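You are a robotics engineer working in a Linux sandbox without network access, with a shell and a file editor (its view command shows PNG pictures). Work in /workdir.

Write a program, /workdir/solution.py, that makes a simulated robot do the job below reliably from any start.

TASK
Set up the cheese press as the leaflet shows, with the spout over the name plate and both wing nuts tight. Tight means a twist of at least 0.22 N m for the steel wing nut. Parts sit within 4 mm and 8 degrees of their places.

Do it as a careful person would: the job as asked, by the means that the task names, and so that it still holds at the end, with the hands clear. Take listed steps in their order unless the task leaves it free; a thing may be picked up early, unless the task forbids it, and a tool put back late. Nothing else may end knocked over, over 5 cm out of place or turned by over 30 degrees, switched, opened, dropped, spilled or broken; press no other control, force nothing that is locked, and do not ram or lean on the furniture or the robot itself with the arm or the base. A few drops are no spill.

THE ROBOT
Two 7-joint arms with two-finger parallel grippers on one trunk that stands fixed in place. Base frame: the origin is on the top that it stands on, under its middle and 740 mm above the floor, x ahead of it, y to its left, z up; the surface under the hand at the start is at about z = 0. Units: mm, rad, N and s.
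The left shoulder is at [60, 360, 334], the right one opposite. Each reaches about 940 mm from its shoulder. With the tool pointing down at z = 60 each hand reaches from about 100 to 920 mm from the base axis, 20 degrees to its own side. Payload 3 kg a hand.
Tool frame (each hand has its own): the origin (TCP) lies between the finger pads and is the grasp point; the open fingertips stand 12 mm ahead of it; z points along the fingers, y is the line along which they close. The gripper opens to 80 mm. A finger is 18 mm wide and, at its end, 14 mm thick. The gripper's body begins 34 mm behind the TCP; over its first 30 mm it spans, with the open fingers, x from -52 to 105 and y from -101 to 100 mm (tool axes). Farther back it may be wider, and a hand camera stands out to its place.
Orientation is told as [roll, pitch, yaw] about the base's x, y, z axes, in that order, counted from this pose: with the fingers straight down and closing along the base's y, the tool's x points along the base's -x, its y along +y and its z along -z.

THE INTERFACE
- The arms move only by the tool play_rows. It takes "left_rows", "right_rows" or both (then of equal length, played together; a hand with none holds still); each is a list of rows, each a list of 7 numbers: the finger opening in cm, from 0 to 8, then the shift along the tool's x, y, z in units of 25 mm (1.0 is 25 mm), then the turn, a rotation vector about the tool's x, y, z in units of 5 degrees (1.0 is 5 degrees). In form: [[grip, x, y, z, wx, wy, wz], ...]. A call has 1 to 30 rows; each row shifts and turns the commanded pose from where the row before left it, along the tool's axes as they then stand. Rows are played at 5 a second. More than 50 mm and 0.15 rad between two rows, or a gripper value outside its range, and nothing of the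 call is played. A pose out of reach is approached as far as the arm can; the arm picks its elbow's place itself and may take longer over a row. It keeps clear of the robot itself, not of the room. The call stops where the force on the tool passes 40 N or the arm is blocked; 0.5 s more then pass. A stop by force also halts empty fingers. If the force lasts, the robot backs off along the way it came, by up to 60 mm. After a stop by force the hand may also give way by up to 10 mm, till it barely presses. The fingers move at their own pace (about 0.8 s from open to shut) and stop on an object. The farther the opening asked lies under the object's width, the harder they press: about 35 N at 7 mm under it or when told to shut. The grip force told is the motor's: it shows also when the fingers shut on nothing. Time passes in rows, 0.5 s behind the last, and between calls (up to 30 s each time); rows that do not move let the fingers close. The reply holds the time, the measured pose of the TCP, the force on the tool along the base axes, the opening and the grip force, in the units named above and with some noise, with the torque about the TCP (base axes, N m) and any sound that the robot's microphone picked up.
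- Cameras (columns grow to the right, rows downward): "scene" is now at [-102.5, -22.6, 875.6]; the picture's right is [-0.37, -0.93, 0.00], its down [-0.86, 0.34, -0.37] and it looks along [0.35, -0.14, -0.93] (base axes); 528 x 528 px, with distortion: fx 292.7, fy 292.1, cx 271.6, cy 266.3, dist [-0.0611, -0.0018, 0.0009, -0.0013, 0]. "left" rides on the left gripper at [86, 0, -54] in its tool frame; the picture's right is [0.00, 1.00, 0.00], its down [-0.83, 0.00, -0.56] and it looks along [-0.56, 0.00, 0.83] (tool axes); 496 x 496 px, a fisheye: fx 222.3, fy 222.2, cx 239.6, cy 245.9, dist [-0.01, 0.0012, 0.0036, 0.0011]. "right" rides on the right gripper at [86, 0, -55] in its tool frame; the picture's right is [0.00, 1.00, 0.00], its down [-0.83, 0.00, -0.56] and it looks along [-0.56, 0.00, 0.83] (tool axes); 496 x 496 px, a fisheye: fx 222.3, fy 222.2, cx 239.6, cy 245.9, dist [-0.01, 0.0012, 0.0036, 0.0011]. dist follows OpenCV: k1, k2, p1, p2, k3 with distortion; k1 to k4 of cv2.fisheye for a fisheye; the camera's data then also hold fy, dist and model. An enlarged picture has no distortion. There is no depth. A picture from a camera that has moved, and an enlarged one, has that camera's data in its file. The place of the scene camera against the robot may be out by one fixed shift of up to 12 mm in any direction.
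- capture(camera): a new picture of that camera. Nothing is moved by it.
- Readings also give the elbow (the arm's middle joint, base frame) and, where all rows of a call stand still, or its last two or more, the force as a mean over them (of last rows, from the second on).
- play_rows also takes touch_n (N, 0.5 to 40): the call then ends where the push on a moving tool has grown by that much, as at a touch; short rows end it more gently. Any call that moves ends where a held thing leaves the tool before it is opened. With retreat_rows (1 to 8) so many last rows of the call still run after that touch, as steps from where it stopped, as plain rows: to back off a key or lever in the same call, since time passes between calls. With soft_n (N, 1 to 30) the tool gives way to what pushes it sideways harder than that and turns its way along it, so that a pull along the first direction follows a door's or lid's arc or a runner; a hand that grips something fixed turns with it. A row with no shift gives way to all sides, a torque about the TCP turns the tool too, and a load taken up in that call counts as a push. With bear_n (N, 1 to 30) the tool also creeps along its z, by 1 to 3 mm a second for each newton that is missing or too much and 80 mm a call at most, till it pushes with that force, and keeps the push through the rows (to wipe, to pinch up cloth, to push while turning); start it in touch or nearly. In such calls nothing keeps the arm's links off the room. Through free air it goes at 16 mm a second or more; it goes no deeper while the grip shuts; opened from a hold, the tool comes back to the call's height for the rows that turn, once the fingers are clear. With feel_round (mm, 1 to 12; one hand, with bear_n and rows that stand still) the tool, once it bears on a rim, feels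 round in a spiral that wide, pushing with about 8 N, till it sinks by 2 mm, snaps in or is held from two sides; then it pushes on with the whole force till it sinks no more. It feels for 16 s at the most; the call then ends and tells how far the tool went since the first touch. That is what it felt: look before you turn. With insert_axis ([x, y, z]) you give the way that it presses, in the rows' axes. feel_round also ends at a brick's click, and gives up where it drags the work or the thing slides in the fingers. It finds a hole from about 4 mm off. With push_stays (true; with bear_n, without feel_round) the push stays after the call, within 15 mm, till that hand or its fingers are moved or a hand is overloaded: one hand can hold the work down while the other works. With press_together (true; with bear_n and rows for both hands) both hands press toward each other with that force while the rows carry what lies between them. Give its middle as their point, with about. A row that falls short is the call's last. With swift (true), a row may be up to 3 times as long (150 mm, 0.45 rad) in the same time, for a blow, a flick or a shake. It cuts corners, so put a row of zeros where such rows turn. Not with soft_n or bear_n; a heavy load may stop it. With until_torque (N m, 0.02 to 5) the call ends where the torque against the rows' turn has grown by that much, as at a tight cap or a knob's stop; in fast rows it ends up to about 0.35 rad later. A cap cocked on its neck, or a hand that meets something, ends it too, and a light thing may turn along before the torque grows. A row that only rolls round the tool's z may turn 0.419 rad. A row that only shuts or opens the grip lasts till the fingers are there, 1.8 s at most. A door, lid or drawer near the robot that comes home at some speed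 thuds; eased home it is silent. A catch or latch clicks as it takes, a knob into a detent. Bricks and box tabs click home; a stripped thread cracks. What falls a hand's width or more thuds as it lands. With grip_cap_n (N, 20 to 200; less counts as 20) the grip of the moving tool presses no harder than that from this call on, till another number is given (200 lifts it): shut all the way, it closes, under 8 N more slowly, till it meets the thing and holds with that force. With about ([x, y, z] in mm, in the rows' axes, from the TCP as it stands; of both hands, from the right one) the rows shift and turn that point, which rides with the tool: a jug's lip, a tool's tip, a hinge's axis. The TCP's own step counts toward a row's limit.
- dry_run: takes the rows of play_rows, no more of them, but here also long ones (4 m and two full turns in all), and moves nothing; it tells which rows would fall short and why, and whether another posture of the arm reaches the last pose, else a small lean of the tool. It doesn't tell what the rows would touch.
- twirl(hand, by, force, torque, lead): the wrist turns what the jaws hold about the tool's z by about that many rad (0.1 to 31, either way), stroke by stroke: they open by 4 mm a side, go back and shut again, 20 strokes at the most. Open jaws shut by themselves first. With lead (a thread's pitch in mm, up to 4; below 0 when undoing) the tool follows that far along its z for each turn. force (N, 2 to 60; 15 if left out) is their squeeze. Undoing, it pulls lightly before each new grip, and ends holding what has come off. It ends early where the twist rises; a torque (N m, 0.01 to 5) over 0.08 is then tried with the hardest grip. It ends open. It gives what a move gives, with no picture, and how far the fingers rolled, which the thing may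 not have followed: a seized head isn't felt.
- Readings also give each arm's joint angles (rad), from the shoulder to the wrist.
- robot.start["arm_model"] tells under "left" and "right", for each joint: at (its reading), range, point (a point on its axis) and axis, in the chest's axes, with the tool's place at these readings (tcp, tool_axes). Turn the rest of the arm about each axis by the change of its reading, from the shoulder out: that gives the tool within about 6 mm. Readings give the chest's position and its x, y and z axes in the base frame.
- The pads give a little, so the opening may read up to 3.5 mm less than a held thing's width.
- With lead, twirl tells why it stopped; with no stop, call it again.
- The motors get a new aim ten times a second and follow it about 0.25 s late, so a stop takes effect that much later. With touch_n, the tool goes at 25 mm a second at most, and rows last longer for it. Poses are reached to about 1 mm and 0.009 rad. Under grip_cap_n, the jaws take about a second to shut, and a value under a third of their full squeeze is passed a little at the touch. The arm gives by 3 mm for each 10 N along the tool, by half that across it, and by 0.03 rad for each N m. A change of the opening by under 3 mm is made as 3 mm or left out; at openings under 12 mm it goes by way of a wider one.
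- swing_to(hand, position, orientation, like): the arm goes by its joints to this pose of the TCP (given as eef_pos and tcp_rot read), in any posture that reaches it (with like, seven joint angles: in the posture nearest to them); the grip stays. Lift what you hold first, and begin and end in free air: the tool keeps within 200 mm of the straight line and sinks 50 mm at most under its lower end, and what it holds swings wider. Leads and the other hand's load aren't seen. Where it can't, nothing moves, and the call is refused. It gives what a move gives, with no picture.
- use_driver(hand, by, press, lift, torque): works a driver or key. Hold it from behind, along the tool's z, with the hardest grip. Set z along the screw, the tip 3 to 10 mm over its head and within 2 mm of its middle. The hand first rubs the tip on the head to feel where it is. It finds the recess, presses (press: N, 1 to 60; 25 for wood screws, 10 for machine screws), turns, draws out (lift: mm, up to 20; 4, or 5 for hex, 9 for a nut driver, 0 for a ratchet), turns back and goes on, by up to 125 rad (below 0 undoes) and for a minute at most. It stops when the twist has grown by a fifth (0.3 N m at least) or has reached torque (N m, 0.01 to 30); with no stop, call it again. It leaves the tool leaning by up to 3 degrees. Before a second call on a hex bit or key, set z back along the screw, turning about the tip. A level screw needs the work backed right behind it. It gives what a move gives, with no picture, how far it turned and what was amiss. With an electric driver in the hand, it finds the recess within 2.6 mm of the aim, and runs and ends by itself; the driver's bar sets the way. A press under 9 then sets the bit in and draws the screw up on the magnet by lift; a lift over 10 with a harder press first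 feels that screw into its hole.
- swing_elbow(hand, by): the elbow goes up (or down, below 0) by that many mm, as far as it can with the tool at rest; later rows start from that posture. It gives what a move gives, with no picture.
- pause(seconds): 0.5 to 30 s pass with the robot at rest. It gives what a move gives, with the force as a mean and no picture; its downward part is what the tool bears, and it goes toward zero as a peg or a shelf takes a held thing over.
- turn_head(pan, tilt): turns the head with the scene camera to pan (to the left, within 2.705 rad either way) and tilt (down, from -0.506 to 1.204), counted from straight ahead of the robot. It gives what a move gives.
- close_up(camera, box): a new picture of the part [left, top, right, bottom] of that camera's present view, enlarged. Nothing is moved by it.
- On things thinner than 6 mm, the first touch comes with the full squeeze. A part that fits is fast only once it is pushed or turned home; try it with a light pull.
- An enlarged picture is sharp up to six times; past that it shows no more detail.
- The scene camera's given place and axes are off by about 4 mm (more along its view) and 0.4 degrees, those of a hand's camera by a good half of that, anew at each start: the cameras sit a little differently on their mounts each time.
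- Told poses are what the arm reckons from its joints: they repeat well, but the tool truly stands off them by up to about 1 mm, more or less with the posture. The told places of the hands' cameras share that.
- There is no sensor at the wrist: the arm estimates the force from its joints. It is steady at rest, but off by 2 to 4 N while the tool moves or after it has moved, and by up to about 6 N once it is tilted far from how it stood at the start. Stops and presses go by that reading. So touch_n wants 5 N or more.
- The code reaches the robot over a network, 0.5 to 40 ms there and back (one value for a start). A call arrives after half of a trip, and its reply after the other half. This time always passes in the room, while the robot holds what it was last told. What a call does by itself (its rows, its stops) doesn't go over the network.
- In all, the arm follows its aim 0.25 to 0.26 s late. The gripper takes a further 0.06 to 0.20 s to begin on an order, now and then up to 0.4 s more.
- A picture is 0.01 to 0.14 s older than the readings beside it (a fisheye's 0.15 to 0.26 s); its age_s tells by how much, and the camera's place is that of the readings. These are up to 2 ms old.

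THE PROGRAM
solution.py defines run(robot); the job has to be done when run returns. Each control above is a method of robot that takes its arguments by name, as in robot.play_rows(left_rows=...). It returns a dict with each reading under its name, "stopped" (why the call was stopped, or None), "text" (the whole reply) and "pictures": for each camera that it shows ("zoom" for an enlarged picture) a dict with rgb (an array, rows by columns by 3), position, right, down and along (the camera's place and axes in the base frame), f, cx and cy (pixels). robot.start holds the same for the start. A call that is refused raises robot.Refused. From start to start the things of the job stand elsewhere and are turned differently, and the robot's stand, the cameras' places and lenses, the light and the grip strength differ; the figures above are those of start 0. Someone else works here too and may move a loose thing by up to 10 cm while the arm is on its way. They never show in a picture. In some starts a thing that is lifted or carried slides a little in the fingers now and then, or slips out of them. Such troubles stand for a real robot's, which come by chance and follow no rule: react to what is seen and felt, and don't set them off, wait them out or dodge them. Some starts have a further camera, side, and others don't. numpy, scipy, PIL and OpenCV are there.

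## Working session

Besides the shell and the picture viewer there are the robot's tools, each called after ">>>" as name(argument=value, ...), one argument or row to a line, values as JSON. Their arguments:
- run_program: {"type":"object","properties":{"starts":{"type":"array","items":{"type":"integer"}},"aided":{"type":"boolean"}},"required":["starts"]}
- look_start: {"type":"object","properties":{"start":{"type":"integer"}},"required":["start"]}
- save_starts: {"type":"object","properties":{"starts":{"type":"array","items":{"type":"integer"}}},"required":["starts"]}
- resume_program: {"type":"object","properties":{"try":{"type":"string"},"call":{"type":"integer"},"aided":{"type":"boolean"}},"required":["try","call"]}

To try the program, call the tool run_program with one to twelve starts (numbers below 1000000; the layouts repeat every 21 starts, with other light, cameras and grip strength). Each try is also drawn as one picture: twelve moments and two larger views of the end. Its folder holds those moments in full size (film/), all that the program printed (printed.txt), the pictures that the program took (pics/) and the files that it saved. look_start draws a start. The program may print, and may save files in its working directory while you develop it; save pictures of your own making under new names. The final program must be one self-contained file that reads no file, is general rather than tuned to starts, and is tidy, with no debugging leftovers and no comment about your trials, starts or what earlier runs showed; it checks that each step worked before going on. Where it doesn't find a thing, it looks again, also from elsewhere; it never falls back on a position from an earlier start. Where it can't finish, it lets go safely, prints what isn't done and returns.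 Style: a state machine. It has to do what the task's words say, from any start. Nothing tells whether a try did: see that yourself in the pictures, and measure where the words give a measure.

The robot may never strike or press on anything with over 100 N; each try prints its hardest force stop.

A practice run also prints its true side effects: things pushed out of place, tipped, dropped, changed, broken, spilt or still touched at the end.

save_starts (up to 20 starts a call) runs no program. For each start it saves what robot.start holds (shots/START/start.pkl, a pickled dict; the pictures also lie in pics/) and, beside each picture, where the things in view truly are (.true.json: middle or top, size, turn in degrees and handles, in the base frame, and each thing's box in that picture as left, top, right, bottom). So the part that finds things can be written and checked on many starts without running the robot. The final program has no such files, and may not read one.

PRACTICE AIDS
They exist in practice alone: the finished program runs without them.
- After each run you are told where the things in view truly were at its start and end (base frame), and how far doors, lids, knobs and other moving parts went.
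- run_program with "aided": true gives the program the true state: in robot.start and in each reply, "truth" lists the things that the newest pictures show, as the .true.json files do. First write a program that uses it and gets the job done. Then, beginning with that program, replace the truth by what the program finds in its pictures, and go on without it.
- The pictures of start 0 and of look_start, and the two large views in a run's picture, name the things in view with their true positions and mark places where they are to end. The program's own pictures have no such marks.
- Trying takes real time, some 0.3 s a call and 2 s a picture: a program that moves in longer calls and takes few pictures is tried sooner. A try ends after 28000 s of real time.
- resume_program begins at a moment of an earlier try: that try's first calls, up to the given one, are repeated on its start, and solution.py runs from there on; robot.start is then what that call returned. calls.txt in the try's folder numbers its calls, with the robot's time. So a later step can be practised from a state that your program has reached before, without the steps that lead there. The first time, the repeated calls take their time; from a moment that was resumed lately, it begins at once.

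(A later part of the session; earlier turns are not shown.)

```bash
cd /workdir; grep -v "^  #\|cpu\|=found\|^STATE" runs/031_start28/log.txt | cut -c1-210 | head -130
```

```text
=clutter 767.0 [[558.0, 709.0, 1.0, 70.0, 46.0, 12.0, 0.0, 175.0, 0.0], [705.0, 621.0, 0.0, 68.0, 42.0, 12.0, 0.0, 175.0, 0.0], [711.0, 503.0, 2.0, 60.0, 57.0, 12.0, 0.0, 175.0, 0.0], [654.0, -555.0, 1.0, 46.0,
   locate m0.82 n246 moved [-1.8 -1.9  0. ] 0.3deg
=press True at [370.6  55.  111.1] err [-1.4 -2.   1.1] yaw 79/-101.0 tilt 0/0
=grey 1 0.29456222
=plan drip tray left cost 3.3 (0.0 2.8) press grasp [17. 63. 22.] lean 0.00 [-0.09  0.15  0.    2.57 -0.    0.43 -0.4 ] [ 0.73 -0.08 -0.    2.32 -0.    0.91 -1.29]
   locate m0.75 n224 moved [0.3 0.6 0. ] -0.2deg
=refit drip tray True m0.75 n224 at [488.5 326.4  10. ] err [0.5 0.4 0. ] yaw -3/-3.0 tilt 0/0
   locate m0.77 n239 moved [-0.   0.6 -0. ] -0.2deg
=refit drip tray True m0.77 n239 at [488.3 327.   10. ] err [0.3 1.  0. ] yaw -3/-3.0 tilt 0/0
=grip drip tray [0.76, 0.72, 0.64, 0.56, 0.49, 0.43, 0.59, 0.44, 0.44, 0.77, 0.71] [  2.  -63.7  22.2] at [485.7 329.2  99.5] err [ 0.7 -0.8  0.5] yaw -11/-7.0 tilt 1/1
=grip drip tray [0.79, 0.6, 0.65, 0.43, 0.41, 0.55, 0.47, 0.46, 0.78, 0.78] [  2.1 -63.4  22.7] at [356.8  58.1 264.3] err [-0.2  0.1  0.3] yaw -100/-96.0 tilt 0/0
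   locate m0.89 n173 moved [2.2 1.9 0. ] -0.4deg
=press True at [372.8  56.9 111.1] err [ 0.8 -0.1  1.1] yaw -101/-101.0 tilt 0/0
=grip drip tray [0.78, 0.58, 0.61, 0.33, 0.37, 0.38, 0.45, 0.41, 0.73, 0.72] [  2.1 -63.4  22.7] at [359.1  59.9  67.7] err [-0.9 -0.1 -0.3] yaw -101/-97.0 tilt 0/0
   locate m0.80 n69 moved [ 0.1 -0.8 -0. ] 0.0deg
=let_in drip tray True foot 32.1
   locate m0.80 n258 moved [1.7 0.9 0. ] 3.9deg
=refit drip tray True m0.80 n258 at [360.6  58.8  42. ] err [ 1.6  0.8 -0. ] yaw -97/-97.0 tilt 0/0
=plan curd hoop right cost 1.7 (0.6 0.5) press grasp [ 0. 44. 70.] lean 0.00 [ 1.24 -0.09  0.    2.7   0.    0.53 -0.85] [ 0.85 -0.01 -0.    2.1  -0.    1.05 -0.52]
   locate m0.88 n134 moved [1.4 4.3 0. ] 8.8deg
=refit curd hoop True m0.87 n134 at [155.1   8.6  37.5] err [-0.9  0.6 -0.5] yaw -50/-175.0 tilt 0/0
   locate m0.87 n120 moved [-0.3  0.2  0. ] -3.5deg
=refit curd hoop True m0.87 n120 at [154.8   8.9  37.5] err [-1.2  0.9 -0.5] yaw -54/-175.0 tilt 0/0
=grip curd hoop [0.91, 0.9, 0.58, 0.53, 0.67, 0.37, 0.67, 0.47, 0.43] [-1.4 44.1 70.5] at [154.3  10.7 127.7] err [-0.7  0.7  0.7] yaw -53/-177.0 tilt 0/0
=grip curd hoop [0.84, 0.56, 0.59, 0.65, 0.36, 0.52, 0.46, 0.36] [-0.8 44.1 70.7] at [372.6  56.5 291.9] err [-0.4  0.5 -0.1] yaw -79/157.0 tilt 0/0
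   locate m0.89 n342 moved [ 0.3 -0.8  0. ] -0.1deg
=press True at [373.1  56.1 111.1] err [ 1.1 -0.9  1.1] yaw -101/-101.0 tilt 0/0
=grip curd hoop [0.88, 0.55, 0.58, 0.66, 0.36, 0.54, 0.47, 0.47] [-0.8 44.1 70.7] at [373.   56.3 101.5] err [0.  0.3 0.5] yaw -79/157.0 tilt 0/0
   locate m0.76 n116 moved [0.2 1.3 0. ] 0.0deg
=let_in curd hoop True foot 36.3
   locate m0.84 n124 moved [0.1 0.4 0. ] -3.4deg
=refit curd hoop True m0.83 n124 at [373.4  57.9  73.5] err [-0.6  0.9 -0.5] yaw -82/157.0 tilt 0/0
=plan follower left cost 0.8 (0.0 0.2) press grasp [ 0.  0. 30.] lean 0.00 [ 1.18  0.9   0.    1.25 -0.    0.99 -0.4 ] [ 0.77 -0.28  0.    2.5   0.    0.92 -0.48]
   locate m0.77 n119 moved [3.  3.5 0. ] 10.5deg
=refit follower True m0.77 n119 at [ 353.2 -331.5   17.5] err [ 1.2  0.5 -0.5] yaw -80/178.0 tilt 0/0
   locate m0.78 n119 moved [-0.2  0.3  0. ] 4.4deg
=refit follower True m0.78 n119 at [ 353.  -331.2   17.5] err [ 1.   0.8 -0.5] yaw -75/178.0 tilt 0/0
=grip follower [0.72, 0.69, 0.41, 0.44, 0.67, 0.32, 0.67, 0.7, 0.6] [-0.6  0.5 30.3] at [ 353.3 -331.9  107.7] err [ 0.3  0.1 -0.3] yaw -75/178.0 tilt 0/0
=grip follower [0.73, 0.45, 0.41, 0.7, 0.39, 0.72, 0.46, 0.58] [-0.9  0.4 30.6] at [372.7  55.2 272.4] err [ 0.7 -0.8  0.4] yaw -72/-178.0 tilt 1/0
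   locate m0.79 n483 moved [-1.4  0.7  0. ] 0.2deg
=press True at [371.6  56.8 111.1] err [-0.4 -0.2  1.1] yaw -101/-101.0 tilt 0/0
=grip follower [0.73, 0.52, 0.43, 0.72, 0.41, 0.5, 0.7, 0.63] [-0.9  0.4 30.6] at [371.3  57.2 137.8] err [ 0.3 -0.8 -0.2] yaw -71/-178.0 tilt 0/1
   locate m0.74 n90 moved [ 2.7  1.  -0. ] 0.0deg
=let_in follower True foot 84.0
   locate m0.67 n71 moved [0.9 0.2 0. ] 0.4deg
=refit follower True m0.66 n71 at [375.2  58.  101.5] err [ 0.2  0.  -0.5] yaw -70/-178.0 tilt 0/0
=plan pusher right cost 0.9 (0.2 0.2) press grasp [ 0.  0. 41.] lean 0.00 [ 1.29  0.19 -0.    2.43  0.    0.52 -0.02] [ 0.93 -0.04 -0.    2.22 -0.    0.97  0.08]
   locate m0.76 n102 moved [-0.   0.5  0. ] 12.6deg
=refit pusher True m0.75 n102 at [196.2 112.8  26. ] err [0.2 0.8 0. ] yaw 86/-167.0 tilt 0/0
   locate m0.82 n103 moved [-0.2  0.8  0. ] 1.6deg
=refit pusher True m0.82 n102 at [196.  113.6  26. ] err [-0.   1.6  0. ] yaw 83/-167.0 tilt 0/0
=grip pusher [0.91, 0.9, 0.81, 0.87, 0.55, 0.37, 0.55, 0.46, 0.59] [ 0.1  0.7 42. ] at [195.2 114.2 115.6] err [0.2 1.2 0.6] yaw 82/-167.0 tilt 0/0
=grip pusher [0.89, 0.66, 0.62, 0.59, 0.52, 0.5, 0.59, 0.6] [ 1.3  0.4 42. ] at [371.9  56.4 280.9] err [ 0.9  0.4 -0.1] yaw 50/159.0 tilt 2/0
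   locate m0.80 n630 moved [ 1.5 -2.4  0. ] -0.1deg
=press True at [373.2  54.5 111.1] err [ 1.2 -2.5  1.1] yaw -101/-101.0 tilt 0/0
=grip pusher [0.86, 0.62, 0.63, 0.55, 0.38, 0.6, 0.41, 0.81] [ 1.3  0.4 42. ] at [373.1  54.7 152.2] err [1.1 0.7 0.2] yaw 49/158.0 tilt 0/2
   locate m0.78 n157 moved [1.6 2.6 0. ] 0.0deg
=let_in pusher True foot 96.8
   locate m0.79 n102 moved [-0.  -0.5  0. ] 8.1deg
=refit pusher True m0.79 n102 at [374.7  56.6 122. ] err [ 0.7  0.6 -0. ] yaw 61/158.0 tilt 0/0
=plan beam right cost 7.1 (2.7 1.4) press grasp [-45.   0.  17.] lean 0.00 [ 0.26  0.04  0.    2.76 -0.    0.35 -1.32] [ 0.88 -0.13  0.    2.38  0.    0.89 -0.49]
   locate m0.96 n170 moved [2.1 3.2 0. ] -0.1deg
=refit beam True m0.96 n170 at [ 439.6 -212.5   11. ] err [0.6 0.5 0. ] yaw 90/90.0 tilt 0/0
   locate m0.93 n156 moved [-0.5  0.6  0. ] 0.0deg
=refit beam True m0.94 n156 at [ 439.2 -211.9   11. ] err [0.2 1.1 0. ] yaw 90/90.0 tilt 0/0
=grip beam [0.93, 0.9, 0.68, 0.68, 0.9, 0.69, 0.89, 0.51, 0.89] [-45.3   0.5  17.9] at [ 438.4 -212.2  100.6] err [-0.6  0.8 -0.4] yaw 90/90.0 tilt 0/0
=grip beam [0.88, 0.71, 0.69, 0.88, 0.7, 0.88, 0.44, 0.88] [-45.3   0.5  17.9] at [372.6  54.5 265.7] err [-0.4  0.5 -0.3] yaw 79/79.0 tilt 0/0
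   locate m0.81 n158 moved [-0.2  1.2  0. ] -0.2deg
=press True at [373.   55.7 111.1] err [ 1.  -1.3  1.1] yaw -102/-101.0 tilt 0/0
=grip beam [0.9, 0.74, 0.68, 0.9, 0.73, 0.9, 0.43, 0.59] [-45.3   0.5  17.9] at [329.   64.1 245. ] err [0.  1.1 0. ] yaw 78/79.0 tilt 0/0
   locate m0.82 n161 moved [-0.8  1.1  0. ] 0.0deg
=let_in beam True foot 148.0
   locate m0.84 n170 moved [ 0.5 -0.9  0. ] 0.1deg
=refit beam True m0.84 n170 at [372.6  55.9 159. ] err [-0.4 -0.1 -0. ] yaw 79/79.0 tilt 0/0
=plan spring left cost 2.7 (0.0 2.2) press grasp [ 0.  0. 28.] lean 0.00 [ 1.12  0.61  0.    1.76 -0.    0.76 -0.19] [ 0.58 -0.4   0.    2.62  0.    0.92 -0.14]
   locate m0.93 n104 moved [2.6 3.4 0. ] -25.8deg
=refit spring True m0.93 n104 at [ 351.7 -233.    16. ] err [ 0.7 -0.   0. ] yaw -101/72.0 tilt 0/0
=plan spring left cost 2.4 (0.0 2.2) press grasp [ 0.  0. 28.] lean 0.00 [ 1.11  0.61 -0.    1.77  0.    0.76 -0.12] [ 0.58 -0.4   0.    2.62  0.    0.92 -0.14]
   locate m0.92 n104 moved [ 0. -0.  0.] 27.1deg
=refit spring True m0.92 n104 at [ 351.8 -233.    16. ] err [ 0.8 -0.   0. ] yaw -43/72.0 tilt 0/0
=plan spring left cost 2.4 (0.0 2.2) press grasp [ 0.  0. 28.] lean 0.00 [ 1.11  0.61 -0.    1.77 -0.    0.76 -0.16] [ 0.58 -0.4   0.    2.62  0.    0.92 -0.14]
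   locate m0.93 n104 moved [ 0.  0. -0.] 26.6deg
=refit spring True m0.93 n104 at [ 351.8 -233.    16. ] err [ 0.8 -0.   0. ] yaw -46/72.0 tilt 0/0
=plan spring left cost 2.4 (0.0 2.2) press grasp [ 0.  0. 28.] lean 0.00 [ 1.11  0.61  0.    1.77 -0.    0.76 -0.21] [ 0.58 -0.4   0.    2.62  0.    0.92 -0.14]
   locate m0.92 n104 moved [ 0.1 -0.1  0. ] 26.4deg
=refit spring True m0.92 n104 at [ 352.  -233.1   16. ] err [ 1.  -0.1  0. ] yaw -49/72.0 tilt 0/0
=plan spring left cost 2.4 (0.0 2.2) press grasp [ 0.  0. 28.] lean 0.00 [ 1.11  0.61 -0.    1.77  0.    0.76 -0.27] [ 0.58 -0.4   0.    2.62  0.    0.92 -0.14]
   locate m0.93 n104 moved [-0.  -0.3  0. ] -25.9deg
=refit spring True m0.93 n104 at [ 352.  -233.4   16. ] err [ 1.  -0.4  0. ] yaw -105/72.0 tilt 0/0
=plan spring left cost 2.4 (0.0 2.2) press grasp [ 0.  0. 28.] lean 0.00 [ 1.11  0.61  0.    1.77 -0.    0.76 -0.2 ] [ 0.58 -0.4   0.    2.62  0.    0.92 -0.14]
   locate m0.92 n104 moved [-0.1  0.2  0. ] -25.9deg
=refit spring True m0.92 n104 at [ 351.9 -233.2   16. ] err [ 0.9 -0.2  0. ] yaw -101/72.0 tilt 0/0
=plan spring left cost 2.4 (0.0 2.2) press grasp [ 0.  0. 28.] lean 0.00 [ 1.11  0.61  0.    1.77  0.    0.76 -0.12] [ 0.58 -0.4   0.    2.62  0.    0.92 -0.14]
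   locate m0.92 n104 moved [-0.4  0.1 -0. ] 0.7deg
=refit spring True m0.92 n104 at [ 351.5 -233.    16. ] err [ 0.5 -0.   0. ] yaw -69/72.0 tilt 0/0
   locate m0.88 n104 moved [ 0.2 -0.   0. ] -12.0deg
=refit spring True m0.87 n104 at [ 351.7 -233.    16. ] err [ 0.7 -0.   0. ] yaw -82/72.0 tilt 0/0
=grip spring [0.92, 0.92, 0.53, 0.81, 0.6, 0.51, 0.7, 0.49, 0.81] [-0.4  1.2 28.1] at [ 353.  -233.3  105.9] err [ 1.   0.7 -0.1] yaw -82/76.0 tilt 0/0
=grip spring [0.93, 0.59, 0.61, 0.62, 0.64, 0.73, 0.62, 0.83] [-0.4  1.2 28.1] at [390.5 141.9 271.1] err [0.5 0.9 0.1] yaw -42/116.0 tilt 0/0
   locate m0.79 n648 moved [-0.5  0.9  0. ] 0.2deg
=press True at [372.4  56.5 111.1] err [ 0.4 -0.5  1.1] yaw -101/-101.0 tilt 0/0
=grip spring [0.93, 0.6, 0.58, 0.61, 0.58, 0.71, 0.55, 0.82] [-0.9  0.4 28.5] at [403.1 130.  249.7] err [ 1.1  0.  -0.3] yaw -42/116.0 tilt 0/0
   locate m0.94 n40 moved [-0.6  1.  -0. ] 0.0deg
=let_in spring True foot 173.7
   locate m0.81 n104 moved [ 0.5 -0.1  0. ] -11.5deg
=refit spring True m0.81 n104 at [389.6 143.7 186. ] err [ 0.6  0.7 -0. ] yaw -53/115.0 tilt 0/0
=plan spring left cost 3.6 (0.1 1.5) press grasp [ 7.  0. 27.] lean 0.55 [1.   0.35 0.42 2.24 0.34 0.96 0.64] [0.79 0.16 0.   1.97 0.3  1.48 0.5 ]
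   locate m0.93 n108 moved [2.6 3.6 0. ] 30.0deg
=refit spring True m0.93 n109 at [  68.3 -104.    16. ] err [ 0.3 -0.   0. ] yaw 3/14.0 tilt 0/0
=plan spring left cost 3.4 (0.1 1.5) press grasp [ 7.  0. 27.] lean 0.55 [0.98 0.33 0.42 2.27 0.38 0.94 0.66] [0.79 0.16 0.   1.97 0.3  1.48 0.5 ]
   locate m0.94 n108 moved [-0.2 -0.1 -0. ] 29.4deg
=refit spring True m0.93 n110 at [  68.1 -104.1   16. ] err [ 0.1 -0.1  0. ] yaw 6/14.0 tilt 0/0
=plan spring left cost 3.4 (0.1 1.5) press grasp [ 7.  0. 27.] lean 0.55 [0.98 0.33 0.43 2.29 0.41 0.92 0.68] [0.79 0.16 0.   1.97 0.3  1.48 0.5 ]
   locate m0.94 n108 moved [0.1 0.4 0. ] 30.5deg
=refit spring True m0.93 n110 at [  68.2 -103.8   16. ] err [0.2 0.2 0. ] yaw 11/14.0 tilt 0/0
=plan spring left cost 3.4 (0.1 1.5) press grasp [ 7.  0. 27.] lean 0.55 [1.   0.35 0.42 2.23 0.31 0.99 0.6 ] [0.79 0.16 0.   1.97 0.3  1.48 0.5 ]
   locate m0.94 n108 moved [-0.  -0.2  0. ] -24.4deg
=refit spring True m0.93 n110 at [  68.2 -104.    16. ] err [ 0.2 -0.   0. ] yaw -57/14.0 tilt 0/0
=plan spring left cost 3.4 (0.1 1.5) press grasp [ 7.  0. 27.] lean 0.55 [0.98 0.33 0.42 2.27 0.38 0.94 0.66] [0.79 0.16 0.   1.97 0.3  1.48 0.5 ]
   locate m0.93 n110 moved [-0.  -0.1  0. ] 2.9deg
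=refit spring True m0.93 n108 at [  68.2 -104.1   16. ] err [ 0.2 -0.1  0. ] yaw -21/14.0 tilt 0/0
   locate m0.95 n105 moved [0.  0.2 0. ] -8.1deg
=refit spring True m0.95 n104 at [  68.3 -104.    16. ] err [0.3 0.  0. ] yaw -26/14.0 tilt 0/0
=grip spring [0.94, 0.94, 0.41, 0.58, 0.51, 0.36, 0.89, 0.68, 0.68] [-7.6  0.3 26.6] at [  67.7 -103.7  106. ] err [ 0.7  0.3 -0. ] yaw -26/14.0 tilt 0/0
=grip spring [0.94, 0.44, 0.86, 0.49, 0.38, 0.88, 0.66, 0.7] [-7.6  0.3 26.6] at [354.9 -29.4 271.3] err [-0.1  0.6  0.3] yaw -11/28.0 tilt 0/0
   locate m0.82 n670 moved [-0.3 -0.8  0. ] 0.1deg
=press True at [372.1  55.8 111.1] err [ 0.1 -1.2  1.1] yaw -101/-101.0 tilt 0/0
=grip spring [0.94, 0.45, 0.7, 0.55, 0.35, 0.9, 0.71, 0.68] [-7.6  0.3 26.6] at [364.6 -45.4 250.1] err [-0.4  0.6  0.1] yaw -11/28.0 tilt 0/0
   locate m0.95 n40 moved [-0.2  1.1 -0. ] 0.0deg
=let_in spring True foot 171.9
```

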